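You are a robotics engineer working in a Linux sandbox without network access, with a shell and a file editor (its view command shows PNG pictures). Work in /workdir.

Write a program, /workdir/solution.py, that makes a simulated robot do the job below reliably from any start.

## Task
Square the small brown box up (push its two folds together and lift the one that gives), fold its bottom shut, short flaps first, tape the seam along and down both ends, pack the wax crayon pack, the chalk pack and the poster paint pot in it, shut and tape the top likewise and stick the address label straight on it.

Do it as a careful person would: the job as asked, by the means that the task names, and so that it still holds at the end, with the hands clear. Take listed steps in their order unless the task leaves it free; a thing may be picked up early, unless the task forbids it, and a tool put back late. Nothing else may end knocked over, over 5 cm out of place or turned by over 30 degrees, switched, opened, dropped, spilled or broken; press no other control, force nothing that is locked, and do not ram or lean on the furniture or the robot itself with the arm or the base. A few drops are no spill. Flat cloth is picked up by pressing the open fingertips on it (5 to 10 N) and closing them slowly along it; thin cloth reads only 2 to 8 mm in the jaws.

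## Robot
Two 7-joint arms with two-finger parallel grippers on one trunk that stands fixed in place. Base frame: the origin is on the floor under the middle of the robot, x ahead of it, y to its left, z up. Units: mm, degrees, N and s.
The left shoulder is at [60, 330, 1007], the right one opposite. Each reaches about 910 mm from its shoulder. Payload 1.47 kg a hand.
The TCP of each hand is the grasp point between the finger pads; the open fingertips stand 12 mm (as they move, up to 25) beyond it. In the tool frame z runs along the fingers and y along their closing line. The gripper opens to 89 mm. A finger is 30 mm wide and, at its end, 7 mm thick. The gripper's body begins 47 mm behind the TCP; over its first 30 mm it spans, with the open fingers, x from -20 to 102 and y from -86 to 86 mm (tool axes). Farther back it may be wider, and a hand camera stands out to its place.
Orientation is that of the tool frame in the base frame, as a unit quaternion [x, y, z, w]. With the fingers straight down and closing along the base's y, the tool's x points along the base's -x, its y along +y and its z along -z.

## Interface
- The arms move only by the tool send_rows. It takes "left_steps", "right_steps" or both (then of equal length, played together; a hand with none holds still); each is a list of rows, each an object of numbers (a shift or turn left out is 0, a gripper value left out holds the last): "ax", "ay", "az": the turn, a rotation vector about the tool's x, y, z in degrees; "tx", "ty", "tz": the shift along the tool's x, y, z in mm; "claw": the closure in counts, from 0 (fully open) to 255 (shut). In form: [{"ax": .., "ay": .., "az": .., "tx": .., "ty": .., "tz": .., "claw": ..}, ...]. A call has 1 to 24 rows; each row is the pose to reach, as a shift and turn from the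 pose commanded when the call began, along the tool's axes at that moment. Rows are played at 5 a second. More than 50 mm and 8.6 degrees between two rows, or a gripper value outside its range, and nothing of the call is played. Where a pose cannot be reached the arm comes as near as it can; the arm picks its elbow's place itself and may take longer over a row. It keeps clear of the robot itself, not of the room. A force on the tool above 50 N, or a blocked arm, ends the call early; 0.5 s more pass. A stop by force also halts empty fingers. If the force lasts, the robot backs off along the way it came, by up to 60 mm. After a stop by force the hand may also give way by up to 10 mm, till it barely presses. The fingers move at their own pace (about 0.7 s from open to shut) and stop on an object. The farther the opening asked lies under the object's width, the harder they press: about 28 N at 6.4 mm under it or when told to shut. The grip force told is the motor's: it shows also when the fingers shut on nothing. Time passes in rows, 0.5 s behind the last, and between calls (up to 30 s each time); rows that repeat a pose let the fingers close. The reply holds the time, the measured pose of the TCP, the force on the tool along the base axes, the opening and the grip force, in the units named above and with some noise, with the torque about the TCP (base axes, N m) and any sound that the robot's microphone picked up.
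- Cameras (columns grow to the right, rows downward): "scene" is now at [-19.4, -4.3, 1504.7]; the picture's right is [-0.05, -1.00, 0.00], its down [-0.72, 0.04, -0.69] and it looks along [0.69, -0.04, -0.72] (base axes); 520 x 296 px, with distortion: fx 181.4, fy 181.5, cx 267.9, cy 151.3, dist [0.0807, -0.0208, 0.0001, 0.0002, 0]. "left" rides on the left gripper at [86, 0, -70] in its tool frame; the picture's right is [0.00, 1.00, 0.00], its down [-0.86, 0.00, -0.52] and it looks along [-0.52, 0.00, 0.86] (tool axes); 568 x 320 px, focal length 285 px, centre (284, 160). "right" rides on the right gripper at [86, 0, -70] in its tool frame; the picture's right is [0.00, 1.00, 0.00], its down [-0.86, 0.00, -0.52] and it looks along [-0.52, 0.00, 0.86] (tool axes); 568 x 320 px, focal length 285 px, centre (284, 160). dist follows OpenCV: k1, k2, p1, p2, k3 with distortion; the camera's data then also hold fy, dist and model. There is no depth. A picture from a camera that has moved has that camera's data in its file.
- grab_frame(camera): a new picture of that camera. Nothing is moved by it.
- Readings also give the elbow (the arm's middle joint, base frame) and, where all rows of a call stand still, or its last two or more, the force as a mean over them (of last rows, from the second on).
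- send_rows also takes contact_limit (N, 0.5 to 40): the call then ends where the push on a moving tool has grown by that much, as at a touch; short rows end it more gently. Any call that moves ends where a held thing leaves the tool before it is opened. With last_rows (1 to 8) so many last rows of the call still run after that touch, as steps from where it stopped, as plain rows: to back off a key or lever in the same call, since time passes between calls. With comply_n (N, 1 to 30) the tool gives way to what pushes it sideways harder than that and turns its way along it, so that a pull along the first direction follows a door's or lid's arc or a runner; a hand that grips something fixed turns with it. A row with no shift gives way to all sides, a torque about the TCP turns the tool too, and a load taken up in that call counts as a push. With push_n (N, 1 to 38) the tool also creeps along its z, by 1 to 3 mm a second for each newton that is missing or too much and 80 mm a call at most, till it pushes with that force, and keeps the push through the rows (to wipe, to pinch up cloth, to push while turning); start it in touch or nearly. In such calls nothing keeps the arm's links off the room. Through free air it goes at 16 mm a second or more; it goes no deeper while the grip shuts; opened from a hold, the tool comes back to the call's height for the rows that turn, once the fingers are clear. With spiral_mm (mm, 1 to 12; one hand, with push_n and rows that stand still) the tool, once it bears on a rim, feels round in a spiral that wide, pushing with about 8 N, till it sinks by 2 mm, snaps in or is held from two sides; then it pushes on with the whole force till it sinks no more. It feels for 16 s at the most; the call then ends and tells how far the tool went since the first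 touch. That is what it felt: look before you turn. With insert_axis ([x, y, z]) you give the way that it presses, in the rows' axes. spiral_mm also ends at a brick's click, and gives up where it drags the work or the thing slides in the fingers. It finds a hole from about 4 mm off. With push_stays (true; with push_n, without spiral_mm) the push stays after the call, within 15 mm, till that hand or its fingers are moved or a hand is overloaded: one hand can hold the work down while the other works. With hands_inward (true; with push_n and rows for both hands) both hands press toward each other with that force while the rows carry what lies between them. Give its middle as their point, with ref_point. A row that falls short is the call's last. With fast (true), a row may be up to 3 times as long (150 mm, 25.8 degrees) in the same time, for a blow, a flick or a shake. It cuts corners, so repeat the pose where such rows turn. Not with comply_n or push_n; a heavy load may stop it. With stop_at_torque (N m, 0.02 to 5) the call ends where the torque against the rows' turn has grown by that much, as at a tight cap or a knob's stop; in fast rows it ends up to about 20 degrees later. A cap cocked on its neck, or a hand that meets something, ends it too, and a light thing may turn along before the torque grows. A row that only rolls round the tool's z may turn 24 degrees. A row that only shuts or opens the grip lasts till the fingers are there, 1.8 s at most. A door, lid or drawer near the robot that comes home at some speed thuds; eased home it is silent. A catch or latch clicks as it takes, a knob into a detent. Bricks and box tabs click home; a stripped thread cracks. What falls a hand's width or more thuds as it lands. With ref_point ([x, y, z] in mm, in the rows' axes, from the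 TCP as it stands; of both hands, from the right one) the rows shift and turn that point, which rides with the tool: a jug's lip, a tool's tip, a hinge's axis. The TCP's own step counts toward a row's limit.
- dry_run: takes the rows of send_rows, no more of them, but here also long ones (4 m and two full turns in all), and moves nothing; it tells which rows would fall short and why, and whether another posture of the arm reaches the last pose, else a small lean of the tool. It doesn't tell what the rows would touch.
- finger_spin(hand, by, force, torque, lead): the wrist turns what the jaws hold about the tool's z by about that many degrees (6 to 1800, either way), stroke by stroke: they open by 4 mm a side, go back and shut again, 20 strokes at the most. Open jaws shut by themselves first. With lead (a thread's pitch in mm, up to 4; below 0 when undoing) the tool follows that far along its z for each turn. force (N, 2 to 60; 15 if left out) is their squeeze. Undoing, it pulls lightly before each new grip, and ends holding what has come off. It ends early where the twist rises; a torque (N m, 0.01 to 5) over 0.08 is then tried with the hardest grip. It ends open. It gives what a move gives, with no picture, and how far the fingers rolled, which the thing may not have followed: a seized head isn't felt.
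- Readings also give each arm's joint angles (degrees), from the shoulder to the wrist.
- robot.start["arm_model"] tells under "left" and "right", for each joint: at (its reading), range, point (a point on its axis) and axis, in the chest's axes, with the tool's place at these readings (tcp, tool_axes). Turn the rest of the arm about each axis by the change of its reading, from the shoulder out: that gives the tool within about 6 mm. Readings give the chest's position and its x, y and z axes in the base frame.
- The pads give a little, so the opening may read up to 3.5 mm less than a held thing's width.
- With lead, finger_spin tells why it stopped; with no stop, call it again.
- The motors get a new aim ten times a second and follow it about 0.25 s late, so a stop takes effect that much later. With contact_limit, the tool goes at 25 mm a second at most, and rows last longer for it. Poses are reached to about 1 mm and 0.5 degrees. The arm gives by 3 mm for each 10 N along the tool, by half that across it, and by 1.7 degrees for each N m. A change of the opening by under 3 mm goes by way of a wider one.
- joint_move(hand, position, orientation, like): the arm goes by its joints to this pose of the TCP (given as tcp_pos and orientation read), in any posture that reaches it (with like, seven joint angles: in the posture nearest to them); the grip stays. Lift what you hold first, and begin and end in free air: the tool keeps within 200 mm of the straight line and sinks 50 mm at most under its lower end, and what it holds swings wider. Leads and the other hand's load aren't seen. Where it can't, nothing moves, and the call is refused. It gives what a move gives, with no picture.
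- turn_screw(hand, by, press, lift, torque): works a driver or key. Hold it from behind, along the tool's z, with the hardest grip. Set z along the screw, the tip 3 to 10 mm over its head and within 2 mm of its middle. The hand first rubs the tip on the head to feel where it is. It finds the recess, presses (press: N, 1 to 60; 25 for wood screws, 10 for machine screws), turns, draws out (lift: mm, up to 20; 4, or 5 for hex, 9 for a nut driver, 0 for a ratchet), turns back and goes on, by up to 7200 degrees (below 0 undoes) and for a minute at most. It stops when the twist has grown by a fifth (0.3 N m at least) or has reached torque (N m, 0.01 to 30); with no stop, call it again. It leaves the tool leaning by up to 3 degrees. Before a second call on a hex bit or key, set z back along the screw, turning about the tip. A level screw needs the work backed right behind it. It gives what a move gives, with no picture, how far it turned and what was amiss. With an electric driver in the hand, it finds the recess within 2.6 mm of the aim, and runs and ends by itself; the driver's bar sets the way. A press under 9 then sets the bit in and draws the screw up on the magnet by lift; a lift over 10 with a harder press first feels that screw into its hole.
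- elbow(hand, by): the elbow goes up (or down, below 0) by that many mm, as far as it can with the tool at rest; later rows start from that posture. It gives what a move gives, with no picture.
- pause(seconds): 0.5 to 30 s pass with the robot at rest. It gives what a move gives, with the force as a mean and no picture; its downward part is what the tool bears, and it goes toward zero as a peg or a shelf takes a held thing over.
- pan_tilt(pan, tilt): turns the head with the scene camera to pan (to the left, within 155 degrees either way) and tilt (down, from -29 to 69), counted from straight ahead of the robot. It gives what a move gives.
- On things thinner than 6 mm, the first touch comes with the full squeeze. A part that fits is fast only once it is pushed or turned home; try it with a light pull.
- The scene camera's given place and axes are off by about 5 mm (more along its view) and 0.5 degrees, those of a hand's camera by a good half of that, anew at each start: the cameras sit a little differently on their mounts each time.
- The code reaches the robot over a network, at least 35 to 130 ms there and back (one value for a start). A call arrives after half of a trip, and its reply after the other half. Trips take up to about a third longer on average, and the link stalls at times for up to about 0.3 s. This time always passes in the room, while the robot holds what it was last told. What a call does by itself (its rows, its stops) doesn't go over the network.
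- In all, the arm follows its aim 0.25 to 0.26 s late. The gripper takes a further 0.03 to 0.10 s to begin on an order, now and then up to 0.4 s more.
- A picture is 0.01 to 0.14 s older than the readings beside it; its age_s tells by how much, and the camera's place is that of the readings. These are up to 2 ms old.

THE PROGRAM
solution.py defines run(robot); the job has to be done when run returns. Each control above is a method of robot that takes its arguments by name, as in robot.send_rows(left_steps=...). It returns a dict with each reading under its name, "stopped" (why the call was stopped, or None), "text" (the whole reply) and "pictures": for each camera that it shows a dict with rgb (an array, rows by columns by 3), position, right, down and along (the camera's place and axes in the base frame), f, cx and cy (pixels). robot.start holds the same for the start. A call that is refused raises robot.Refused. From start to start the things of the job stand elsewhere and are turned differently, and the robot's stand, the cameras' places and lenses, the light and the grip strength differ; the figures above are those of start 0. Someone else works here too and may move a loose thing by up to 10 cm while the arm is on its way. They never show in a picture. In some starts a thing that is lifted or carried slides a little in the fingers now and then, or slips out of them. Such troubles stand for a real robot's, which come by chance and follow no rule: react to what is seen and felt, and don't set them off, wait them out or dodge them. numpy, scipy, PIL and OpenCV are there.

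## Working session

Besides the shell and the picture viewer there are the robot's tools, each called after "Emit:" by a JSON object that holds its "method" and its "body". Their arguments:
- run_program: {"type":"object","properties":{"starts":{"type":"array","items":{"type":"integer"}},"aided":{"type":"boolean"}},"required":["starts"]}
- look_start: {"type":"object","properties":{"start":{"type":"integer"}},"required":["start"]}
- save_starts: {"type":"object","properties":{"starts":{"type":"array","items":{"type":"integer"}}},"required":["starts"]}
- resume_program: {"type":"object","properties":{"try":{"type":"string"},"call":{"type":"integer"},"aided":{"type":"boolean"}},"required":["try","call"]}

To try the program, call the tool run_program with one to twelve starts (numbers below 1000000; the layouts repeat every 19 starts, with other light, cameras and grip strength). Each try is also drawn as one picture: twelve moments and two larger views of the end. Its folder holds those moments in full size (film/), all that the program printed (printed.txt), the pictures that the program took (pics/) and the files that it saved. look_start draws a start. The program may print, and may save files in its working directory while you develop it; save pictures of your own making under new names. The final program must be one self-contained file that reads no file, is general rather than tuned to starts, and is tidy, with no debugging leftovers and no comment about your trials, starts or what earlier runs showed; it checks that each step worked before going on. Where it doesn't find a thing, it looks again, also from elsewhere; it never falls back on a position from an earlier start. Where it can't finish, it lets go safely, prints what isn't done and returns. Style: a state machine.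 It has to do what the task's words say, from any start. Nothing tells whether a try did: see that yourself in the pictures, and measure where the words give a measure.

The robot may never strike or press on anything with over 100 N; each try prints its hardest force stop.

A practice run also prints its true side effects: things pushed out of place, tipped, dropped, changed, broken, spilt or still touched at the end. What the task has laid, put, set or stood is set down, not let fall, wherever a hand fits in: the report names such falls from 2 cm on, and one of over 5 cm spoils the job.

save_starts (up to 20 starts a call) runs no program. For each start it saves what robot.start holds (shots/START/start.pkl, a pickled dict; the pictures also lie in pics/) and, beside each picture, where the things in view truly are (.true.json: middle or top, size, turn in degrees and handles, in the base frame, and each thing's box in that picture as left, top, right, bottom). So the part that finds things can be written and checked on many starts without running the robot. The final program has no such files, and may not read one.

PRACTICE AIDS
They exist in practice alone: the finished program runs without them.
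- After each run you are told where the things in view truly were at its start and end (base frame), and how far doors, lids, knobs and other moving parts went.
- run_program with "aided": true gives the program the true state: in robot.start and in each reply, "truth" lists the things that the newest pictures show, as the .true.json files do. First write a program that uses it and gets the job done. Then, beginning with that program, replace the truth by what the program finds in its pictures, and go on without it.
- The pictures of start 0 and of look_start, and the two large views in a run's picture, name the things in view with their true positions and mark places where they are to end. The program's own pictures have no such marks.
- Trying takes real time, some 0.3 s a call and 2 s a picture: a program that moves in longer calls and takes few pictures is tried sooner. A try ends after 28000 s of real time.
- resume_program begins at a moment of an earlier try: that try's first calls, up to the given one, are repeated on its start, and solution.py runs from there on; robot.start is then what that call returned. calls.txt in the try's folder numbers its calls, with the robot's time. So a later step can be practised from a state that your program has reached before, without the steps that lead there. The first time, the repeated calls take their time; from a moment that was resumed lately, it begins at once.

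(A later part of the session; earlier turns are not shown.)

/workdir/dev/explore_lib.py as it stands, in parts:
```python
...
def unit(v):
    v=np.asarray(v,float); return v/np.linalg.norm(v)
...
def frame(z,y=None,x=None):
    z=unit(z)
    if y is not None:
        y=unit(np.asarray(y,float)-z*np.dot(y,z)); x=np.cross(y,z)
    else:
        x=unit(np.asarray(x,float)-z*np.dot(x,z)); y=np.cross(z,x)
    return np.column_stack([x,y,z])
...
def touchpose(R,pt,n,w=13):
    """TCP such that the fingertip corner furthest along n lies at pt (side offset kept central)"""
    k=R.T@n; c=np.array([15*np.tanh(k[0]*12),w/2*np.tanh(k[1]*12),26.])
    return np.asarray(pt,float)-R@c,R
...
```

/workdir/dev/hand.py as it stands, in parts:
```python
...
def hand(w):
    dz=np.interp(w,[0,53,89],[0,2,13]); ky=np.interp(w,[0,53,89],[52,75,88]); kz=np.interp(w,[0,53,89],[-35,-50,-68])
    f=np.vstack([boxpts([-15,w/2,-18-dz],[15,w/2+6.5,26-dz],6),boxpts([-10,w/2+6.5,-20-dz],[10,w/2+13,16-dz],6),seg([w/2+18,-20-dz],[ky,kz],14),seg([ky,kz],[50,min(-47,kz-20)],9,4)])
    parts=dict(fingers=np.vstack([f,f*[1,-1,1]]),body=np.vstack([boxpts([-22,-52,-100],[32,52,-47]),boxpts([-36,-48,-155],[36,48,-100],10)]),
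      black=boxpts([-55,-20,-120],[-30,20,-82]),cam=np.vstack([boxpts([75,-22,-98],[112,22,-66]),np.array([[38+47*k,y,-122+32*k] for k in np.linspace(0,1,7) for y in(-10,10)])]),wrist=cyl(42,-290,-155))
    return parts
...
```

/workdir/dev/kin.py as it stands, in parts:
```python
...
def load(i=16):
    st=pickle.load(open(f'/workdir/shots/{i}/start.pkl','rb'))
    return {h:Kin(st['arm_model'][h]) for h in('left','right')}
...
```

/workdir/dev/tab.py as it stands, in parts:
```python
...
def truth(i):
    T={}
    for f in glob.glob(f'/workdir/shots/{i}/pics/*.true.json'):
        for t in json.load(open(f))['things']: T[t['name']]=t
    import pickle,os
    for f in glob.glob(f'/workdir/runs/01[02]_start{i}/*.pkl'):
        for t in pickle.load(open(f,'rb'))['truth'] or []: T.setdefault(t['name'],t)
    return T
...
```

View /workdir/m.png

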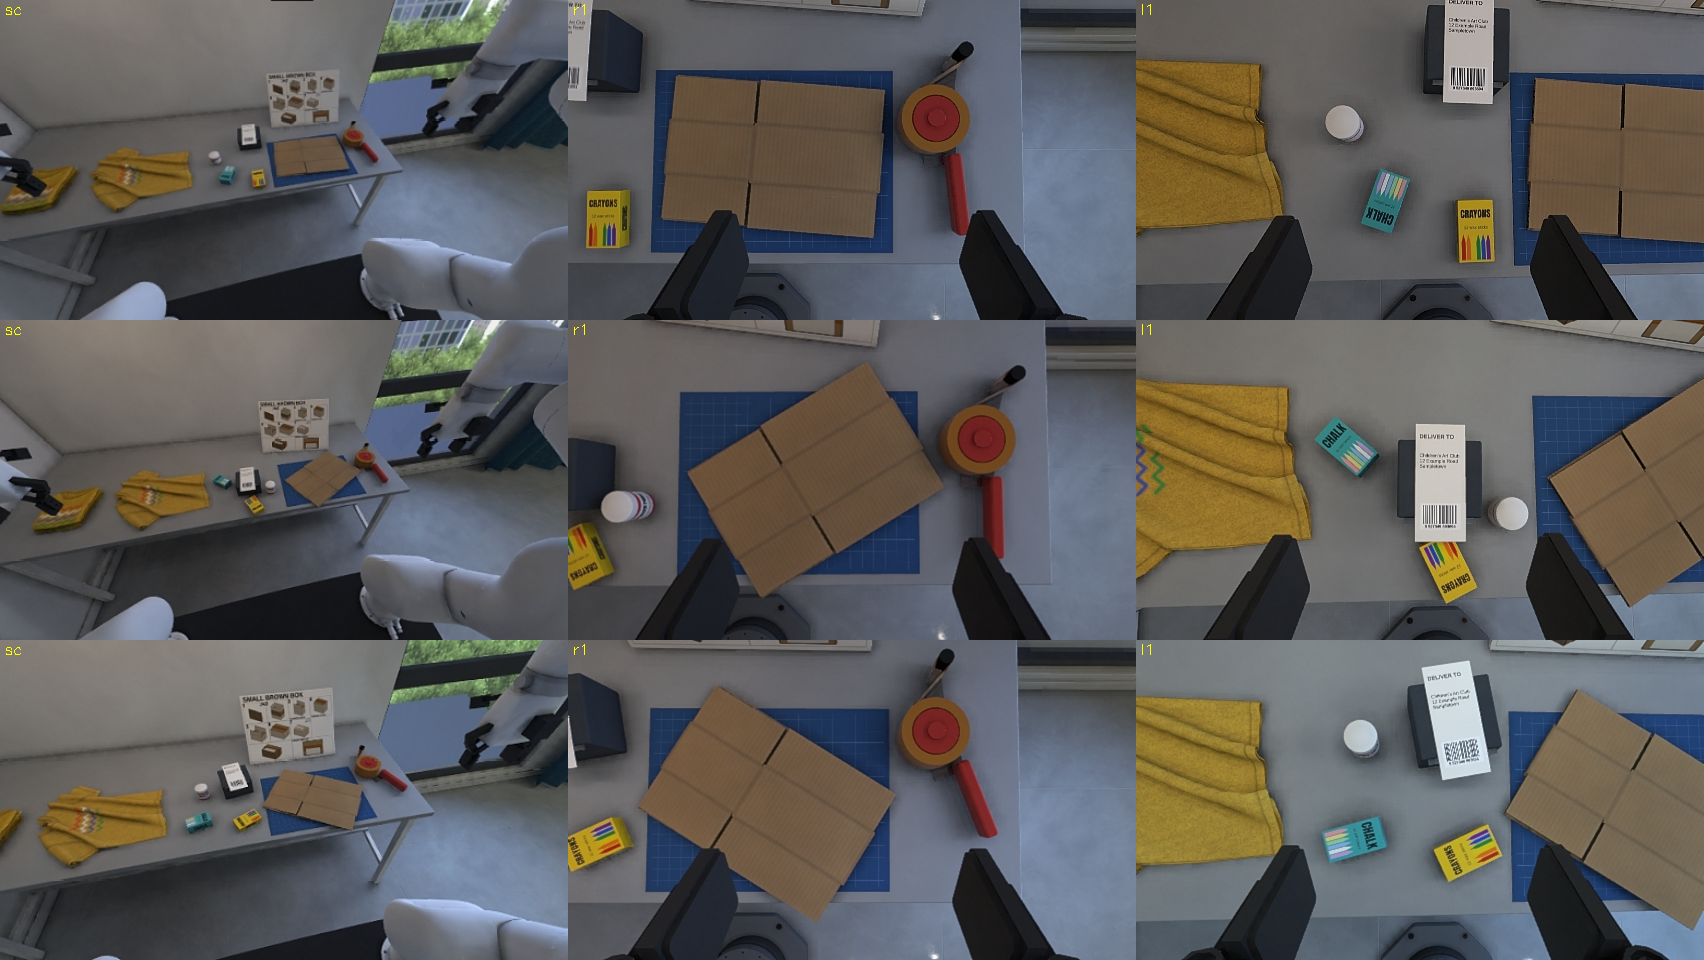

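```bash
cd /workdir; cat dev/e17.py; echo ----; cat dev/e15.py | head -40; for r in 023 024 025 026; do echo "== $r"; tail -c 1500 runs/${r}_start16/printed.txt; done
```

```text
def snd(b): return [l for l in b.last['text'].split('\n') if 'sound' in l or 'hear' in l or 'microphone' in l]
def run(robot):
    b=Bot(robot); C,L,N=boxframe(b); a=np.degrees(np.arctan2(N[1],N[0])); C[2]=911
    G=lambda s,z,th:gp(C+s*L+z*Z,a,th)
    def show(tag):
        p,R=b.meas('right'); c=p-GU*R[:,0]+33*R[:,1]; f=b.force('right')
        print(tag,'s%.0f n%.0f z%.0f'%((c-C)@L,(c-C)@N,(c-C)[2]),'F %.1f %.1f %.1f'%(f@L,f@N,f[2]),'w',b.last['right_gripper_width'],'| lF',b.force('left'),bs(b.last),snd(b))
    p,R=b.cmd['right']
    smooth(b,'right',p+[0,0,190],R,25,6)
    smooth(b,'right',*G(-170,50,-15),25,6); show('above'); print(J(b,'right'))
    smooth(b,'right',*G(-145,-50,-15),20,6); show('side'); b.snap('right','g0')
    b.go(right=G(-110,-50,-15),step=5,contact_limit=2.5); show('touch')
    p,R=b.cmd['right']; s0=(p-GU*R[:,0]+33*R[:,1]-C)@L+4
    b.go(right=G(s0,-50,-15),step=5); show('press')
    for z in(-35,-20,-5):
        b.go(right=G(s0,z,-15),step=5); show('up')
    b.snap('left','l0'); b.snap('right','g1')
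    for t in(30,60,90):
        t=np.radians(t); b.go(right=G(s0+10-10*np.cos(t),10*np.sin(t)+2,-10),step=4); show('corner')
    for s in(-90,-60,-30,0):
        b.go(right=G(s,11,-5),step=6); show('top')
    b.snap('left','l1'); b.snap('right','g2'); b.snap('scene'); print([n for n in things(b.last) if 'box' not in n]); gs(b)
----
def run(robot):
    b=Bot(robot); C,L,N=boxframe(b); print(C,L); rep(b)
    b.go(left=rollpose(C,L,N,0,70),claw={'left':claw_of(45)}); print(J(b,'left'))
    b.go(left=rollpose(C,L,N,0),step=25); b.snap('left','l0'); b.grip(left=255); rep(b,'pinch')
    for phi in(15,30,50,70,85):
        dual(b,[dict(left=rollpose(C,L,N,phi))],step=8); rep(b,phi); print('  T',b.last['left_torque'])
    print(J(b,'left')); b.snap('scene'); b.snap('left','l1')
    p,R=b.cmd['right']; b.go(right=(p+[0,0,110]-10*N,R),step=20); rep(b,'rup')
    b.go(right=(np.array([560,-500,1020.]),OUT))
    dual(b,[dict(left=rollpose(C,L,N,phi)) for phi in(70,55,45)],step=10); rep(b,'back')
    b.grip(left=claw_of(35)); b.go(left=rollpose(C,L,N,45,70),step=25); rep(b,'off')
    C,L,N=boxframe(b)
    b.go(left=rollpose(C,L,-N,0,70),claw={'left':claw_of(45)}); print(J(b,'left'))
    b.go(left=rollpose(C,L,-N,0),step=25); b.grip(left=255); rep(b,'pinch')
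    for phi in(15,30,50,70,85):
        dual(b,[dict(left=rollpose(C,L,-N,phi))],step=8); rep(b,phi)
    print(J(b,'left'))
    dual(b,[dict(left=rollpose(C,L,-N,phi)) for phi in(70,55,45)],step=10); rep(b,'back')
    b.grip(left=claw_of(35)); b.go(left=rollpose(C,L,-N,45,70),step=25); rep(b,'off')
    b.go(left=(np.array([450,-50,1080.]),tool(L,35,0))); b.snap('left','l2'); rep(b)
    b.grip(right=140)
    pickgun(b,[854,-575.3,759],10)
    b.snap('scene'); rep(b)
== 023
 | lF [-0.4  0.8  7.3] box[598, -300, 860] y-31 t90 bb=81 fb=80 lb=89 rb=89 rw=90 []
up s-125 n-0 z-36 F -3.4 -0.8 -4.0 w 22.1 | lF [-0.7  0.1  7.7] box[598, -300, 861] y-31 t90 bb=81 fb=80 lb=89 rb=89 rw=90 []
up s-125 n-0 z-21 F -2.8 0.0 -3.5 w 22.1 | lF [0.1 0.4 7. ] box[598, -300, 860] y-31 t90 bb=81 fb=80 lb=89 rb=89 rw=90 []
up s-124 n0 z-7 F -2.4 0.3 -4.0 w 22.1 | lF [-0.5  0.9  7.9] box[598, -300, 860] y-31 t90 bb=81 fb=80 lb=89 rb=89 rw=90 []
corner s-121 n1 z7 F -1.7 -0.1 -1.9 w 22.1 | lF [0.8 0.  7.5] box[599, -301, 860] y-31 t90 bb=81 fb=80 lb=89 lw=90 rb=89 []
corner s-118 n0 z10 F -2.1 -1.3 -2.6 w 22.1 | lF [ 0.8 -0.2  8. ] box[598, -301, 860] y-31 t90 bb=81 fb=80 lb=89 lw=90 rb=89 []
corner s-116 n-0 z12 F -4.2 0.4 -1.9 w 22.1 | lF [-0.7  0.8  8. ] box[598, -301, 861] y-31 t90 bb=81 fb=80 lb=89 lw=90 rb=89 []
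top s-101 n-2 z11 F -7.4 -0.7 -2.3 w 24.3 | lF [-2.8  2.5  8.8] box[595, -300, 859] y-32 t90 bb=81 fb=80 lb=89 lw=90 rb=89 []
top s-74 n-2 z13 F -8.8 -0.3 2.4 w 29.3 | lF [-3.4  3.2  7.6] box[594, -300, 858] y-32 t90 bb=81 fb=80 lb=89 lw=90 rb=89 []
top s-48 n-2 z13 F -10.1 0.5 0.2 w 34.4 | lF [-4.4  1.9  8.8] box[594, -300, 858] y-32 t90 bb=81 fb=80 lb=89 lw=90 rb=89 []
top s-21 n-4 z12 F -11.9 -0.6 -0.4 w 38.3 | lF [-5.   3.9 10.4] box[584, -295, 859] y-32 t90 bb=79 fb=78 lb=89 lw=90 rb=89 []
['wax crayon pack', 'chalk pack', 'red tape gun', 'label feeder']
   gun [([713.0, -285.0, 1067.0], -29.0, 91, [[666.0, -258.0, 1145.0]])] T [-1.13, -1.8, 0.01] []
== 024
 z14 F 0.4 0.2 -4.9 w 21.9 | lF [-1.4  1.4 22.5] box[600, -303, 858] y-31 t90 bb=90 fb=90 lb=90 rb=90 rw=90 []
corner s-110 n1 z16 F 0.6 0.4 -4.1 w 21.9 | lF [-1.1  0.7 21.9] box[600, -303, 858] y-31 t90 bb=90 fb=90 lb=90 rb=90 rw=90 []
top s-102 n2 z15 F 0.4 0.1 -3.4 w 21.9 | lF [ 0.1  2.1 23.1] box[600, -303, 858] y-31 t90 bb=90 fb=90 lb=90 rb=90 rw=90 []
top s-87 n1 z13 F 0.3 0.7 -1.2 w 21.9 | lF [-0.2  0.  22.2] box[600, -303, 858] y-31 t90 bb=90 fb=90 lb=90 rb=90 rw=90 []
top s-57 n1 z13 F -1.8 -0.8 3.3 w 21.9 | lF [ 0.3  0.2 22.4] box[600, -303, 858] y-31 t90 bb=90 fb=90 lb=90 rb=90 rw=90 ['heard: rip, rip']
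top s-27 n1 z12 F -1.5 -1.2 3.3 w 21.9 | lF [ 0.8  0.8 22.1] box[600, -303, 858] y-31 t90 bb=90 fb=90 lb=90 rb=90 rw=90 ['heard: rip']
top s3 n1 z12 F -1.2 0.3 3.8 w 21.9 | lF [-0.1  0.4 21.6] box[600, -303, 858] y-31 t90 bb=90 fb=90 lb=90 rb=90 rw=90 ['heard: rip']
lift s3 n0 z32 F -0.5 0.2 -4.7 w 21.9 | lF [-0.4  1.  22.9] box[600, -303, 858] y-31 t90 bb=90 fb=90 lb=90 rb=90 rw=90 []
lift s2 n0 z52 F 0.6 -0.1 -4.5 w 21.9 | lF [-0.5  0.3 21.6] box[600, -303, 858] y-31 t90 bb=90 fb=90 lb=90 rb=90 rw=90 []
STOP stopped in row 5 (left hand): the held thing left the tool; the commanded p
loff s2 n0 z52 F -1.4 -0.4 -3.0 w 21.9 | lF [-0.1  0.6  1. ] box[600, -301, 858] y-31 t90 bb=90 fb=90 lb=90 rb=90 rw=90 []
['wax crayon pack', 'chalk pack', 'red tape gun', 'label feeder']
   gun [([692.0, -266.0, 1097.0], 149.0, 90, [[685.0, -262.0, 1192.0]])] T [0.05, 0.06, 0.03] []
== 025
 4.4 1.2 1.4 w 22.1 | lF [-3.5  1.7 16.7] box[593, -301, 858] y- []
corner s123 n2 z5 F 3.6 0.0 2.0 w 22.1 | lF [-2.   2.1 17.3] box[594, -301, 858] y- []
corner s124 n2 z5 F 4.0 0.0 3.3 w 22.1 | lF [-1.6  1.3 17.5] box[594, -301, 858] y- []
down s126 n7 z-14 F 12.6 0.4 8.9 w 25.1 | lF [ 2.9 -2.  17.3] box[599, -302, 858] y- []
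down s126 n3 z-32 F 19.3 -2.8 15.0 w 28.8 | lF [ 9.7 -2.9 17.5] box[608, -303, 858] y- []
down s118 n1 z-58 F 26.5 -5.2 25.4 w 33.6 | lF [ 9.7 -1.3 17.1] box[628, -308, 858] y- []
[-28  -8  39 169 132  83 -59]
tilt55 s112 n7 z-57 F 27.4 -3.7 32.8 w 35.3 | lF [10.9 -1.9 17.7] box[657, -312, 858] y- []
tilt45 s105 n11 z-56 F 25.0 -2.1 37.7 w 36.6 | lF [ 7.3 -0.3 17.5] box[681, -315, 858] y- []
STOP stopped in row 2 (right hand): the force on the tool passed its limit at 53
tilt40 s106 n8 z-60 F -0.2 -0.6 -4.3 w 22.4 | lF [-1.3  0.2  6.1] box[687, -319, 865] y- []
tilt35 s120 n2 z-72 F 0.1 -0.1 -4.6 w 21.9 | lF [-0.4 -0.5  6. ] box[687, -319, 865] y- ['heard: snap']
tilt30 s118 n2 z-73 F -0.9 0.4 -3.6 w 21.9 | lF [-0.6  0.1  5.4] box[687, -319, 865] y- []
away s147 n2 z-72 F 0.6 -0.0 -5.0 w 21.9 | lF [-0.7 -0.2  5.2] box[687, -319, 865] y- []
away s168 n1 z44 F 0.4 -0.0 -4.0 w 21.9 | lF [ 0.  -0.3  5.2] box[687, -319, 865] y- []
away s-1 n1 z84 F -0.2 0.1 -4.0 w 21.9 | lF [-0.3 -0.9  6.1] box[688, -319, 866] y- []
SHORT left ['left hand out of reach, approached as far as the arm can: row 4 (row 4: the arm is stretched; short by 14.0 mm and 0.0 degrees)']
== 026
ox[594, -301, 858 ['heard: rip']
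in t273.9 s125.6 n-0.3 z-10.7 F 1.5 -0.4 -4.3 w 22.0 box[594, -301, 858 []
push t275.4 s125.5 n-0.1 z-10.3 F 2.2 0.0 -4.4 w 22.0 box[594, -301, 858 []
down t277.0 s125.4 n0.9 z-30.1 F 3.3 -0.3 -3.9 w 22.0 box[594, -301, 858 []
push t278.5 s125.4 n0.9 z-30.1 F 3.2 0.0 -3.9 w 22.0 box[594, -301, 858 []
down t280.1 s125.1 n-0.3 z-52.8 F 1.9 0.1 -5.2 w 22.0 box[594, -301, 858 ['heard: rip']
push t281.5 s124.9 n0.2 z-54.2 F 4.8 0.1 -4.1 w 22.0 box[594, -301, 858 []
down t283.2 s124.3 n0.1 z-75.4 F 5.4 0.5 -3.6 w 22.0 box[595, -301, 858 []
ease t284.0 s124.2 n0.0 z-75.5 F 3.8 0.1 -3.4 w 22.0 box[595, -301, 858 []
tilt55 t286.0 s123.9 n-0.6 z-76.2 F 4.6 0.6 -4.7 w 22.0 box[595, -301, 858 []
tilt50 t287.1 s123.5 n-0.4 z-75.7 F 4.3 0.3 -4.7 w 22.0 box[595, -301, 858 []
tilt45 t288.1 s123.1 n0.1 z-74.4 F 3.0 1.2 -4.5 w 22.0 box[595, -301, 858 []
tilt40 t289.1 s127.4 n2.0 z-73.1 F 9.4 -0.6 -0.5 w 22.0 box[596, -301, 858 []
tilt35 t290.2 s132.0 n3.3 z-71.8 F 14.4 -1.6 4.0 w 22.0 box[598, -301, 858 []
tilt30 t291.3 s135.7 n4.6 z-69.9 F 17.4 -1.9 9.4 w 22.1 box[600, -301, 858 []
away t292.8 s145.5 n-0.9 z-73.3 F -0.2 -0.5 -4.2 w 21.8 box[600, -302, 858 []
away t295.0 s167.0 n-1.1 z43.9 F -0.1 -0.4 -3.9 w 21.8 box[600, -302, 858 ['heard: snap']
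away t297.8 s-1.7 n-1.9 z84.5 F -0.2 0.4 -4.2 w 21.8 box[599, -302, 858 []
SHORT left ['left hand out of reach, approached as far as the arm can: row 3 (row 3: the arm is stretched; short by 7.0 mm and 0.0 degrees)']
```

```bash
cd /workdir; python - <<'E'
import sys; sys.path.insert(0,'dev')
from tab import truth
import numpy as np
az=lambda a:np.array([np.cos(np.radians(a)),np.sin(np.radians(a))])
for i in range(19):
    T=truth(i); b=T['small brown box']; A=np.array(b['centre'][:2])-112*az(b['yaw']); g=T['red tape gun']
    ro=np.array(g['centre'][:2])+143.5*az(g['yaw'])-50*az(g['yaw']+90)
    print(i,'A',A.round(),'w',b['yaw']+90,'mid',(A+187*az(b['yaw'])).round(),'roller',ro.round(),g['yaw'],*[(n[:2],*map(int,T[n]['centre'][:2]),int(T[n]['yaw'])) for n in('wax crayon pack','chalk pack','poster paint pot','address label') if n in T])
E
```

```text
0 A [701. -76.] w -4.0 mid [ 688. -263.] roller [ 856. -579.] 6.0 ('wa', 578, 16, -89) ('ch', 627, 155, 70) ('po', 742, 216, -159) ('ad', 848, 35, -92)
1 A [ 662. -181.] w -3.0 mid [ 652. -368.] roller [ 853. -690.] 11.0 ('wa', 592, -68, 75) ('ch', 578, 50, -8) ('po', 554, 138, -7) ('ad', 806, -21, -72)
2 A [686. -72.] w 5.0 mid [ 703. -259.] roller [ 917. -600.] 7.0 ('wa', 560, -35, 94) ('ch', 580, 71, 134) ('po', 569, 198, -113) ('ad', 858, 16, -108)
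3 A [640. -77.] w 1.0 mid [ 643. -264.] roller [ 885. -589.] 10.0 ('wa', 640, 253, 77) ('ch', 619, 123, -59) ('po', 714, -24, 130) ('ad', 843, 58, -90)
4 A [ 586. -180.] w 31.0 mid [ 683. -340.] roller [ 850. -667.] 0.0 ('wa', 555, 53, 115) ('ch', 743, 209, -41) ('po', 639, -38, -5) ('ad', 685, 70, -91)
5 A [ 773. -100.] w -32.0 mid [ 674. -259.] roller [ 905. -554.] 21.0 ('wa', 602, 27, 25) ('ch', 625, 203, -165) ('po', 777, 191, -68) ('ad', 797, 54, -80)
6 A [ 646. -125.] w 2.0 mid [ 653. -312.] roller [ 920. -586.] 12.0 ('wa', 640, 20, -79) ('ch', 605, 132, -140) ('po', 592, 230, -124) ('ad', 803, 42, -78)
7 A [645. -82.] w 10.0 mid [ 677. -266.] roller [ 931. -547.] 20.0 ('wa', 692, 10, -84) ('ch', 654, 100, 76) ('po', 763, 204, 111) ('ad', 875, 45, -94)
8 A [694. -87.] w -9.0 mid [ 664. -272.] roller [ 915. -572.] 12.0 ('wa', 585, 63, 53) ('ch', 708, 87, 180) ('po', 683, 223, 171) ('ad', 838, 50, -92)
9 A [ 668. -186.] w -13.0 mid [ 626. -368.] roller [ 937. -659.] 21.0 ('wa', 599, -77, -131) ('ch', 576, 17, -90) ('po', 671, 133, 75) ('ad', 847, -72, -122)
10 A [673. -73.] w 0.0 mid [ 673. -260.] roller [ 857. -575.] 10.0 ('wa', 663, 132, -177) ('ch', 573, 219, -21) ('po', 577, 93, -10) ('ad', 803, 40, -90)
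11 A [ 630. -174.] w 0.0 mid [ 630. -361.] roller [ 858. -657.] 6.0 ('wa', 596, -10, -16) ('ch', 814, 188, 86) ('po', 598, 110, 116) ('ad', 784, 43, -103)
12 A [666. -29.] w -3.0 mid [ 656. -216.] roller [ 856. -499.] 11.0 ('wa', 598, 72, -107) ('ch', 630, 157, -91) ('po', 747, 219, 57) ('ad', 774, 92, -84)
13 A [656. -90.] w 2.0 mid [ 663. -277.] roller [ 881. -563.] 9.0 ('wa', 671, -2, 104) ('ch', 711, 86, -102) ('po', 874, 241, -100) ('ad', 845, 47, -102)
14 A [ 590. -150.] w 9.0 mid [ 620. -335.] roller [ 836. -654.] 1.0 ('wa', 569, -52, 108) ('ch', 553, 38, 103) ('po', 732, 137, 39) ('ad', 711, -1, -94)
15 A [653.  -1.] w 4.0 mid [ 666. -188.] roller [ 890. -460.] 14.0 ('wa', 584, 279, -85) ('ch', 609, 133, 157) ('po', 708, 299, -108) ('ad', 796, 143, -79)Traceback (most recent call last):
  File "<stdin>", line 6, in <module>
KeyError: 'red tape gun'
```

```bash
cd /workdir; for r in 020 021 022 027 028 029 030; do echo "== $r"; grep -v '^  T' runs/${r}_start16/printed.txt | cut -c1-190 | awk 'length<60 || /pinch|back|off|snap|down|open|hold|^9 |^15 |tilt/' | head -24; done; python - <<'E'
import json,glob
for f in glob.glob('shots/16/pics/*.true.json'):
    for t in json.load(open(f))['things']:
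        if t['name']=='small brown box': print(t)
E
```

```text
== 020
[ 638.5 -236.2  908.7] [-0.9  0.5  0. ]
[ 99  36 -64 132  -6 -38  38]
pinch t166 |l 596 -120 958 F 1 0 0 w4 |r 620 -266 910 F 0 -0 2 w89 | box[599, -302, 858] y-31 t90 lb=99 rb=98 rw=88
15 t167 |l 588 -132 960 F 1 1 1 w4 |r 620 -266 910 F 0 -2 3 w89 | box[599, -302, 858] y-31 t89 bb=13 lb=100 rb=98 rw=87
[111  96 -86 110   0 -10  15]
back t181 |l 577 -153 941 F -0 -1 11 w4 |r 561 -501 1017 F -0 -0 1 w89 | box[598, -302, 860] y-32 t90 bb=50 bt=2 lb=85 rb=89 rw=88
off t185 |l 512 -132 945 F -0 0 -0 w35 |r 561 -501 1017 F -1 0 1 w89 | box[591, -286, 858] y-18 t90 bb=41 lb=84 rb=88 rw=88
[128  69 -79 112  27   4  48]
pinch t190 |l 502 -257 959 F -0 -0 0 w4 |r 561 -501 1017 F 1 0 -0 w89 | box[591, -286, 858] y-18 t90 bb=41 lb=83 rb=88 rw=88
15 t191 |l 505 -245 958 F 1 -1 1 w4 |r 561 -501 1017 F -0 0 -0 w89 | box[591, -287, 860] y-18 t90 bb=37 fb=14 lb=84 rb=87 rw=89
[ 81  55 -30 108  26 -57  95]
back t198 |l 510 -223 940 F -2 2 13 w4 |r 561 -501 1017 F -0 1 1 w89 | box[587, -290, 859] y-18 t90 bb=35 fb=52 ft=3 lb=88 rb=87 rw=89
off t202 |l 455 -182 943 F -0 -0 0 w35 |r 561 -501 1017 F 0 0 -0 w89 | box[532, -275, 858] y-35 t90 bb=35 fb=38 lb=87 rb=87 rw=89
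down t=211.8 | l [ 448.9  -52.  1079.5] F[0.2 0.  0. ] w34.8 g0.1 | r [ 674.  -574.   759.5] F[-0.4 -0.9  0.6] w40.3 g0.1
== 021
[ 638.5 -236.2  908.7] [-0.9  0.5  0. ]
pinch t166 |l 596 -121 959 F -0 -0 0 w3 | box[599, -302, 858] y-31 t90 lb=99 rb=98 rw=87
back t177 |l 580 -145 951 F -1 0 0 w3 | box[599, -301, 858] y-31 t90 bb=36 lb=82 rb=88 rw=88
open t178 |l 580 -145 951 F -0 -1 0 w22 | box[600, -301, 858] y-31 t90 bb=35 lb=82 rb=88 rw=88
off t180 |l 517 -125 970 F -0 -0 -0 w22 | box[600, -301, 858] y-31 t90 bb=35 lb=82 rb=88 rw=88
pinch t186 |l 518 -251 961 F 0 -0 0 w4 | box[600, -300, 859] y-31 t90 bb=35 lb=82 rb=88 rw=87
back t191 |l 533 -226 950 F 0 -0 1 w4 | box[599, -301, 859] y-31 t90 bb=30 fb=36 lb=86 rb=85 rw=90
open t192 |l 533 -226 950 F 0 -0 0 w22 | box[599, -301, 858] y-31 t90 bb=30 fb=33 lb=86 rb=85 rw=90
off t193 |l 484 -180 970 F 0 -0 0 w22 | box[599, -301, 858] y-31 t90 bb=30 fb=33 lb=86 rb=85 rw=90
down t=201.3 | l [ 567.7 -190.8 1050.6] F[-0.3 -0.2 -0.6] w88.8 g0.0 | r [ 673.1 -573.5  760.4] F[0.2 0.6 0.6] w40.5 g0.0
15 t213 |l 568 -194 948 F 1 -1 12 w91 | box[599, -302, 859] y-31 t90 bb=60 fb=59 lb=88 rb=88 rw=90
9 t214 |l 567 -193 930 F 1 -1 14 w91 | box[597, -301, 860] y-31 t90 bb=84 fb=84 lb=89 rb=89 rw=90
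== 022
Traceback (most recent call last):
  File "solution.py", line 174, in run
  File "solution.py", line 163, in boxframe
KeyError: 'small brown box inside'
== 027
tilt55 t282.0 s125.5 n-0.3 z-52.7 F 3.1 -0.4 -3.2 w 22.1 box[594, -301, 858 []
tilt48 t283.2 s125.4 n-1.4 z-53.0 F 1.4 0.0 -4.3 w 22.1 box[594, -301, 858 []
tilt44 t284.3 s125.2 n0.4 z-52.4 F 2.3 0.2 -4.9 w 22.1 box[594, -301, 858 []
tilt40 t285.4 s125.9 n-0.2 z-52.6 F 2.7 0.1 -4.6 w 22.1 box[594, -301, 858 ['heard: snap']
== 028
gun down t306 |r 653 -415 1041 F -0 0 -5 w22 | box[590, -301, 858] y-32 t90 bb=90 fb=90 lw=90 rb=90
hold t315 |l 451 51 1050 F -0 0 -0 w0 |r 642 -240 943 F -5 1 9 w22 | box[587, -297, 859] y-32 t90 bb=90 fb=90 lb=90 lw=90 rb=90
[-10 101  75 125 162  86 -84]
pinch t328 |l 497 -251 769 F -1 -1 -1 w0 | box[614, -309, 858] y-26 t90 bb=90 fb=90 lb=90 lt=2 rb=90 rw=90
[  0 106  80 102 160  73 -53] [0.02, 0.01, -0.01]
[ -8 106  90 111 167  70  -6] [-0.01, -0.01, -0.04]
[-23 104  87 116 168  62  57] [0.0, -0.02, 0.05]
[-27 103  83 116 163  58  84] [-0.37, -0.4, -0.02]
down t345 |l 583 -119 926 F 1 -0 3 w0 | box[633, -292, 870] y-28 t95 bb=90 fb=90 rb=90 rw=90
open t346 |l 582 -119 926 F -0 -0 2 w18 | box[630, -299, 862] y-28 t91 bb=90 fb=90 rb=90 rw=90
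off t349 |l 524 -82 926 F 0 -0 -0 w18 | box[614, -300, 858] y-32 t90 bb=90 fb=90 rb=90 rw=90
{'name': 'small brown box', 'centre': [614.0, -300.0, 858.0], 'size': [220.0, 101.0, 4.0], 'yaw': -32.0, 'tilt': 90, 'foot_top_z': [808.0, 909.0]}
== 029
[-30  34   6  61  37 110  14]
gun down t307 |r 671 -574 760 F -1 0 -3 w22 | box[590, -301, 858] y-32 t90 bb=90 fb=90 lw=90 rb=90
hold t318 |l 652 -158 962 F 0 0 -0 w0 |r 643 -238 922 F -7 3 25 w89 | box[592, -298, 858] y-32 t90 bb=90 bt=2 fb=90 ft=-2 lb=90 lw=90 rb=90
[ -6  90  69 124 167  88 -73]
pinch t330 |l 506 -246 749 F -1 4 -0 w4 | box[595, -301, 858] y-32 t90 bb=90 fb=90 lb=90 lt=35 rb=90 rw=90
[  3 103  76 100 162  74 -49] [-0.06, 0.13, 0.01]
[ -5 106  90 109 166  71  -6] [-0.02, 0.13, 0.03]
[-21 104  89 116 170  63  55] [0.06, 0.04, 0.01]
[-26 102  84 116 166  58  82] [0.1, 0.11, 0.02]
down t348 |l 588 -117 894 F -0 -1 1 w4 | box[677, -172, 785] y-32 t90 fb=90 lt=35 rb=90 rw=90
open t349 |l 588 -117 894 F 0 0 1 w18 | box[691, -191, 784] y-34 t90 fb=90 lt=17 rb=90 rw=90
off t351 |l 528 -80 895 F -0 0 0 w18 | box[691, -191, 784] y-34 t90 fb=90 lt=17 rb=90 rw=90
{'name': 'small brown box', 'centre': [691.0, -191.0, 784.0], 'size': [220.0, 101.0, 4.0], 'yaw': -34.0, 'tilt': 90, 'foot_top_z': [734.0, 835.0]}
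== 030
Traceback (most recent call last):
  File "solution.py", line 191, in run
    C,L,N=upframe(b); RH=frame(-Z,x=-L); P=C+15*L
          ~~~~~~~^^^
  File "solution.py", line 185, in upframe
    b.snap('scene'); t=things(b.last)['small brown box inside']; L=az(t['yaw']+180)
KeyError: 'small brown box inside'
{'name': 'small brown box', 'centre': [673.0, -185.0, 734.0], 'size': [220.0, 101.0, 4.0], 'yaw': -90.0, 'tilt': 0, 'foot_top_z': [732.0, 735.0]}
{'name': 'small brown box', 'centre': [673.0, -185.0, 734.0], 'size': [220.0, 101.0, 4.0], 'yaw': -90.0, 'tilt': 0, 'foot_top_z': [732.0, 735.0]}
{'name': 'small brown box', 'centre': [673.0, -185.0, 734.0], 'size': [220.0, 101.0, 4.0], 'yaw': -90.0, 'tilt': 0, 'foot_top_z': [732.0, 735.0], 'box': [24, 204, 141, 215]}
```

```bash
cd /workdir; df -h . | tail -1; du -sh runs; ls runs/036_start16 runs/036_start16/pics | head -40; tail -5 runs/036_start16/calls.txt | cut -c1-200; head -3 runs/036_start16/calls.txt | cut -c1-200; cat runs/036_start16/pics/*.json | head -c 900
```

```text
/dev/vda        252G  1.8G   80G   3% /
405M	runs
runs/036_start16:
calls.txt
film
film.png
pics
printed.txt
r_before.pkl
r_before.png
r_d10.pkl
r_d10.png
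r_d20.pkl
r_d20.png
r_d35.pkl
r_d35.png
r_d60.pkl
r_d60.png
r_end.pkl
r_end.png
r_open.pkl
r_open.png
r_press.pkl
r_press.png
r_top.pkl
r_top.png
solution.py

runs/036_start16/pics:
257_right.json
257_right.png
258_scene.json
258_scene.png
263_right.json
263_right.png
265_right.json
265_right.png
267_right.json
267_right.png
269_right.json
269_right.png
271_right.json
227 388.8 s send_rows
228 393.4 s send_rows
229 393.5 s grab_frame
230 395.6 s send_rows
231 395.7 s grab_frame
1 4.5 s joint_move
2 9.3 s joint_move
3 10.7 s send_rows
{"position": [534.6, -401.7, 1040.3], "right": [0.7343, -0.6788, -0.0003], "down": [-0.2655, -0.2868, -0.9204], "along": [0.6248, 0.6759, -0.3909], "f": 284.9, "cx": 284.0, "cy": 160.0, "age_s": 0.138}{"position": [-19.6, -3.4, 1504.2], "right": [-0.0415, -0.9991, 0.0], "down": [-0.7257, 0.0302, -0.6873], "along": [0.6867, -0.0285, -0.7264], "f": 184.3, "cx": 267.9, "cy": 151.3, "fy": 184.3, "dist": [0.0807, -0.0208, 0.0001, 0.0002, 0], "model": "radial", "age_s": 0.139}{"position": [616.5, -321.5, 1017.0], "right": [-0.3028, 0.833, 0.4632], "down": [0.9204, 0.1293, 0.3691], "along": [0.2476, 0.538, -0.8058], "f": 284.9, "cx": 284.0, "cy": 160.0, "age_s": 0.124}{"position": [616.5, -321.7, 1003.7], "right": [-0.3043, 0.8338, 0.4608], "down": [0.9189, 0.1295, 0.3725], "along": [0.2509, 0.5368, -0.8055], "f": 284.9, "cx": 284.0, "cy": 160.0, "age_s": 0.128}{"position": [615.9, -321.6, 1002
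```

```bash
cd /workdir; for r in 016 017 018 019; do echo "== $r"; cut -c1-200 runs/${r}_start16/printed.txt | head -22; done
```

```text
== 016
held t90 |r 584 -199 849 F -0 -0 2 w4 | box[683, -309, 767] y-88 t17 rw=134
back t93 |r 581 -200 986 F -0 0 -0 w4 | box[671, -290, 851] y-85 t58 rw=73
wait t99 |r 581 -201 986 F 0 -0 -0 w4 | box[672, -290, 851] y-85 t58 rw=72
up t105 |r 703 -180 967 F 0 0 -2 w4 | box[584, -282, 867] y-30 t87 bb=-2 rw=79
[ -8  48  42  56 -30  85  56]
down t107 |r 704 -179 956 F -1 -0 1 w4 | box[583, -284, 863] y-30 t90 rw=79
open t108 |r 704 -180 956 F -0 -0 0 w40 | box[582, -283, 858] y-30 t90 rw=79
SHORT right ['right hand out of reach, approached as far as the arm can: row 3 (row 3: the arm is stretched; short by 39.0 mm and 0.0 degrees)']
off t109 |r 704 -181 1039 F 0 -0 -1 w40 | box[582, -283, 858] y-30 t90 rw=79
 {'centre': [582.0, -283.0, 858.0]}
 inside {}
 back bottom flap {'centre': [683.0, -167.0, 947.0], 'axis': [0.87, -0.5, 0.0], 'pivot': [682.0, -167.0, 909.0], 'now': -0.6}
 right bottom flap {'centre': [729.0, -282.0, 943.0], 'axis': [-0.66, -0.75, 0.0], 'pivot': [729.0, -282.0, 905.0], 'now': 0.0}
 back wall {'centre': [682.0, -167.0, 858.0], 'axis': [0.0, 0.0, 1.0], 'pivot': [777.0, -224.0, 858.0], 'now': 101.0}
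 front bottom flap {'centre': [582.0, -283.0, 947.0], 'axis': [-0.87, 0.5, 0.0], 'pivot': [582.0, -283.0, 909.0], 'now': 0.1}
 left bottom flap {'centre': [536.0, -169.0, 943.0], 'axis': [0.66, 0.75, 0.0], 'pivot': [536.0, -169.0, 905.0], 'now': 0.4}
 right wall {'centre': [729.0, -281.0, 858.0], 'axis': [0.0, 0.0, 1.0], 'pivot': [678.0, -337.0, 858.0], 'now': 79.0}
 left wall {'centre': [536.0, -169.0, 858.0], 'axis': [0.0, 0.0, 1.0], 'pivot': [586.0, -113.0, 858.0], 'now': 79.0}
 right top flap {'centre': [729.0, -282.0, 774.0], 'axis': [0.66, 0.75, 0.0], 'pivot': [729.0, -282.0, 812.0], 'now': 0.0}
 front top flap {'centre': [582.0, -283.0, 770.0], 'axis': [0.87, -0.5, 0.0], 'pivot': [582.0, -283.0, 808.0], 'now': 0.5}
 left top flap {'centre': [536.0, -169.0, 774.0], 'axis': [-0.66, -0.75, 0.0], 'pivot': [536.0, -169.0, 812.0], 'now': -0.0}
== 017
r t113 |l 451 250 1051 F 0 0 -0 w0 |r 660 -260 1059 F 1 1 -0 w0 | box[582, -284, 858] y-30 t90 rw=79
[-26  16  44  91 -31  65  59]
pre t116 |l 443 -87 1061 F 0 0 -1 w0 |r 743 -292 1037 F 1 0 -0 w0 | box[582, -284, 858] y-30 t90 rw=79
pre t118 |l 505 -149 982 F -0 0 1 w0 |r 741 -291 992 F 1 0 1 w0 | box[582, -284, 858] y-30 t90 rw=79
10 t120 |l 522 -160 982 F -2 2 -1 w0 |r 723 -280 992 F 2 -0 0 w0 | box[581, -283, 858] y-31 t90 lb=11 rb=13 rw=80
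30 t122 |l 538 -170 977 F -4 1 4 w0 |r 709 -271 987 F 3 -2 2 w0 | box[584, -286, 858] y-31 t90 lb=27 rb=28 rw=82
60 t124 |l 556 -182 958 F -3 3 4 w0 |r 693 -260 968 F 1 -2 6 w0 | box[586, -287, 858] y-32 t90 bb=-4 fb=-4 lb=53 rb=55 rw=84
90 t126 |l 574 -197 937 F -18 11 1 w0 |r 692 -264 942 F 16 -9 7 w0 | box[598, -298, 858] y-31 t90 lb=87 rb=83 rw=87
110 t127 |l 572 -196 919 F -15 9 -1 w0 |r 689 -262 922 F 16 -11 9 w0 | box[598, -298, 858] y-31 t90 lb=117 rb=101 rw=87
128 t129 |l 564 -191 900 F -16 11 0 w0 |r 680 -256 903 F 18 -11 14 w0 | box[598, -298, 858] y-31 t90 lb=148 rb=117 rw=87
110 t130 |l 566 -191 905 F -19 14 -8 w0 |r 685 -256 913 F 20 -16 10 w0 | box[597, -296, 858] y-31 t90 lb=139 rb=109 rw=87
SHORT left ['left hand out of reach, approached as far as the arm can: row 1 (row 1: the arm would meet the other arm; short by 6.0 mm and 1.0 degrees)']
90 t131 |l 566 -191 908 F -20 14 -5 w0 |r 685 -257 916 F 20 -14 9 w0 | box[595, -295, 858] y-31 t90 lb=135 rb=107 rw=87
SHORT right ['left hand out of reach, approached as far as the arm can: row 1 (row 1: the arm would meet the other arm; short by 4.0 mm and 0.0 degrees)']
60 t132 |l 566 -191 914 F -23 14 -3 w0 |r 685 -257 922 F 22 -14 6 w0 | box[592, -293, 858] y-31 t90 lb=126 rb=103 rw=87
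30 t135 |l 552 -173 981 F -2 4 -5 w0 |r 699 -253 988 F 3 -4 5 w0 | box[590, -291, 858] y-32 t90 lb=92 rb=62 rw=87
off t137 |l 490 -117 1064 F 0 1 1 w0 |r 668 -250 1042 F 0 -1 -0 w0 | box[590, -291, 858] y-32 t90 lb=92 rb=62 rw=87
== 018
r t141 |l 430 48 1079 F 0 1 -0 w0 |r 706 -273 978 F 1 0 -1 w0 | box[595, -297, 858] y-31 t90 lb=76 rb=58 rw=87
62 t142 |r 696 -266 963 F -0 0 1 w0 | box[594, -296, 858] y-31 t90 lb=76 rb=62 rw=87
90 t143 |r 690 -263 938 F -1 1 2 w0 | box[594, -297, 858] y-31 t90 lb=75 rb=86 rw=88
120 t145 |r 674 -253 910 F -0 1 4 w0 | box[585, -291, 858] y-31 t90 lb=75 rb=115 rw=87
146 t146 |r 686 -260 893 F -1 0 3 w0 | box[590, -294, 858] y-31 t90 lb=75 rb=138 rw=87
back t149 |r 685 -259 971 F -0 0 0 w0 | box[604, -304, 858] y-32 t90 lb=75 rb=72 rw=87
pre t158 |l 696 -131 988 F -1 -0 0 w0 |r 571 -322 988 F -0 -0 0 w0 | box[604, -304, 858] y-32 t90 lb=75 rb=72 rw=87
[ 26  51   5  51  36  56 -11] [-53  -2  42 122  43  54  -4]
10 t159 |l 685 -152 991 F 2 3 -1 w0 |r 584 -302 989 F -2 -2 -0 w0 | box[606, -301, 859] y-34 t90 bb=6 fb=8 lb=75 rb=72 rw=89
30 t160 |l 687 -152 989 F 13 18 4 w0 |r 593 -297 988 F -16 -16 13 w0 | box[613, -300, 858] y-33 t90 bb=8 bt=4 fb=10 lb=75 rb=72 rw=90
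STOP stopped in row 4 (right hand): the force on the tool passed its limit at 61
60 t162 |l 691 -148 989 F 2 2 2 w0 |r 600 -298 988 F -1 -4 2 w0 | box[621, -300, 859] y-32 t90 bb=8 bt=3 fb=10 lb=75 rb=72 rw=90
STOP stopped in row 7 (right hand): the force on the tool passed its limit at 58
80 t164 |l 697 -144 989 F 2 3 1 w0 |r 608 -296 981 F -2 -4 2 w0 | box[627, -295, 859] y-32 t90 bb=8 bt=3 fb=9 lb=75 rb=72 rw=90
STOP stopped in row 8 (right hand): the force on the tool passed its limit at 56
93 t166 |l 700 -141 989 F 3 4 -0 w0 |r 613 -297 973 F -2 -3 -0 w0 | box[632, -293, 859] y-32 t90 bb=9 bt=2 fb=9 lb=75 rb=72 rw=90
STOP stopped in row 7 (left hand): the force on the tool passed its limit at 56 
back t168 |l 698 -144 989 F 2 4 1 w0 |r 611 -299 973 F -1 -4 -1 w0 | box[630, -295, 859] y-32 t90 bb=10 fb=8 lb=75 rb=73 rw=90
off t170 |l 640 -86 1066 F 0 -0 -0 w0 |r 594 -338 1031 F -1 0 -0 w0 | box[617, -283, 858] y-20 t90 lb=75 rb=72 rw=89
down t=179.6 | l [ 639.7  -85.9 1066.4] F[ 0.3 -0.3 -0.1] w0.0 g22.6 | r [ 674.5 -575.7  758.9] F[-1.   0.6 -0.2] w39.8 g0.1
 t=183.4 | l [ 639.8  -86.  1066.3] F[0.1 0.3 0.6] w0.0 g22.8 | r [ 672.7 -573.6  828.2] F[-0.1 -0.3 -4.6] w22.0 g27.6
   gun [([706.0, -551.0, 832.0], 10.0, 15, [[616.0, -583.0, 828.0]])] T [-0.12, 0.26, 0.01] []
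== 019
[ 638.5 -235.2  908.7] [-0.9  0.5  0. ]
 t149 |l 430 48 1079 F -0 -0 1 w0 |r 653 -280 1051 F -0 1 -1 w0 | box[599, -301, 858] y-31 t90 lb=75 rb=73 rw=87
[-18  20  31  85 -10  78 134]
hold t158 |l 430 48 1079 F -1 -0 -1 w0 |r 621 -266 910 F 0 1 2 w89 | box[599, -302, 858] y-31 t90 lb=98 rb=98 rw=87
pre t162 |l 656 -112 988 F -0 -0 0 w0 |r 620 -266 910 F -1 0 1 w89 | box[599, -302, 858] y-31 t90 lb=99 rb=98 rw=87
10 t164 |l 644 -133 993 F 1 2 1 w0 |r 620 -267 910 F -1 -1 2 w89 | box[598, -303, 858] y-31 t90 bb=5 lb=99 rb=98 rw=87
30 t166 |l 633 -150 984 F 0 2 0 w0 |r 620 -267 910 F 0 -1 1 w89 | box[595, -321, 858] y-27 t90 bb=6 ft=3 lb=99 rb=98 rw=87
60 t168 |l 621 -172 970 F 1 4 3 w0 |r 620 -267 910 F -2 -2 4 w89 | box[593, -342, 858] y-22 t90 bb=7 fb=3 ft=5 lb=100 rb=98 rw=87
80 t169 |l 620 -174 952 F 3 3 3 w0 |r 620 -267 910 F -1 -2 2 w89 | box[592, -347, 858] y-21 t90 bb=7 fb=5 ft=6 lb=99 rb=98 rw=87
96 t170 |l 620 -173 938 F 2 5 4 w0 |r 620 -268 910 F -2 -2 3 w89 | box[591, -348, 858] y-21 t90 bb=4 fb=6 ft=7 lb=99 rb=97 rw=87
rup t172 |l 618 -176 936 F 0 0 -0 w0 |r 616 -274 1017 F -1 0 0 w89 | box[590, -354, 858] y-20 t90 lb=80 rb=82 rw=88
pre t177 |l 618 -176 936 F 0 -0 -0 w0 |r 580 -334 986 F 1 2 1 w0 | box[590, -356, 858] y-20 t90 ft=2 lb=76 rb=80 rw=88
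30 t180 |l 618 -176 936 F 0 2 0 w0 |r 604 -296 982 F -0 -3 3 w0 | box[593, -352, 858] y-20 t90 fb=4 lb=75 rb=73 rw=88
60 t182 |l 622 -171 936 F -0 2 -0 w0 |r 616 -284 981 F -1 -1 4 w0 | box[601, -349, 858] y-20 t90 bb=2 bt=2 fb=7 lb=75 rb=73 rw=89
80 t183 |l 622 -170 936 F 1 0 0 w0 |r 618 -280 979 F 0 -1 0 w0 | box[601, -349, 858] y-19 t90 lb=75 rb=73 rw=90
96 t185 |l 622 -170 936 F 1 1 1 w0 |r 622 -274 964 F 0 1 -0 w0 | box[601, -349, 858] y-19 t90 lb=75 rb=73 rw=90
back t189 |l 646 -130 1001 F -0 -0 -0 w0 |r 594 -311 996 F 1 0 1 w0 | box[597, -363, 858] y-15 t90 lb=75 rb=73 rw=88
off t191 |l 588 -69 1081 F -0 -0 1 w0 |r 575 -350 1055 F 1 0 -0 w0 | box[597, -363, 858] y-15 t90 lb=75 rb=73 rw=88
down t=200.9 | l [ 588.3  -69.7 1081.1] F[ 1.2  0.4 -0.6] w0.0 g22.7 | r [ 672.3 -573.1  759.4] F[0.9 0.8 0.2] w40.2 g0.1
 t=204.9 | l [ 588.4  -69.7 1081.1] F[0.1 0.9 1. ] w0.0 g22.9 | r [ 672.3 -573.1  828.3] F[ 0.2 -0.6 -4.1] w21.9 g28.2
   gun [([707.0, -550.0, 833.0], 10.0, 15, [[618.0, -582.0, 828.0]])] T [-0.13, 0.26, -0.03] []
 t=208.7 | l [ 588.4  -69.8 1081.1] F[0.6 1.1 0.4] w0.0 g22.6 | r [ 659.7 -377.9  959.5] F[-0.1  0.5 -3.6] w21.9 g28.0
```

```bash
mkdir -p /workdir/src; cd /workdir; python - <<'E'
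import sys; sys.path.insert(0,'dev')
from explore_lib import *
from hand import hand
H=np.vstack(list(hand(0).values()))
def span(p,R,sh):
    W=p-247*R[:,2]-sh; h=W@R[:,2]; r=np.sqrt(W@W-h*h); return np.hypot(r-76,h)
a=56; L=az(a+90); N=az(a); res=[]
for al in range(20,61,5):
  for ac in range(0,46,5):
    for hd in range(-60,181,15):
        z=-unit(Z+np.tan(np.radians(al))*L+np.tan(np.radians(ac))*N); R=frame(z,x=az(hd))
        C=np.array([625,-270,911.]); p,R=touchpose(R,C+25*L+62*N,-Z)
        P=H@R.T+p-C; cl=(P@N).min(); sp=span(p+40*Z,R,np.array([60,330,1007.]))
        if sp<615 and np.sort(P[:,2])[0]>-1: res.append((round(cl),al,ac,hd,round(sp),round(np.degrees(np.arccos(-z[2])))))
res.sort(reverse=True)
for t in (40,45,50,55):
    print(t,[r for r in res if r[5]<=t][:5])
E
```

```text
40 [(50, 30, 30, 0, 615, 39), (49, 35, 25, 15, 591, 40), (45, 35, 25, 0, 595, 40), (45, 35, 20, 15, 591, 38), (45, 30, 25, 0, 614, 37)]
45 [(53, 35, 35, 0, 599, 45), (51, 40, 25, 15, 574, 44), (51, 35, 35, -15, 602, 45), (51, 35, 30, 0, 597, 42), (50, 30, 35, 0, 615, 42)]
50 [(54, 45, 30, 15, 560, 49), (54, 40, 40, -15, 589, 50), (54, 40, 35, 0, 583, 48), (53, 40, 40, 0, 586, 50), (53, 35, 40, -15, 606, 48)]
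55 [(55, 50, 35, 0, 550, 54), (55, 45, 40, 0, 570, 53), (55, 45, 35, 0, 566, 51), (54, 50, 30, 15, 545, 53), (54, 45, 45, -15, 578, 55)]
```

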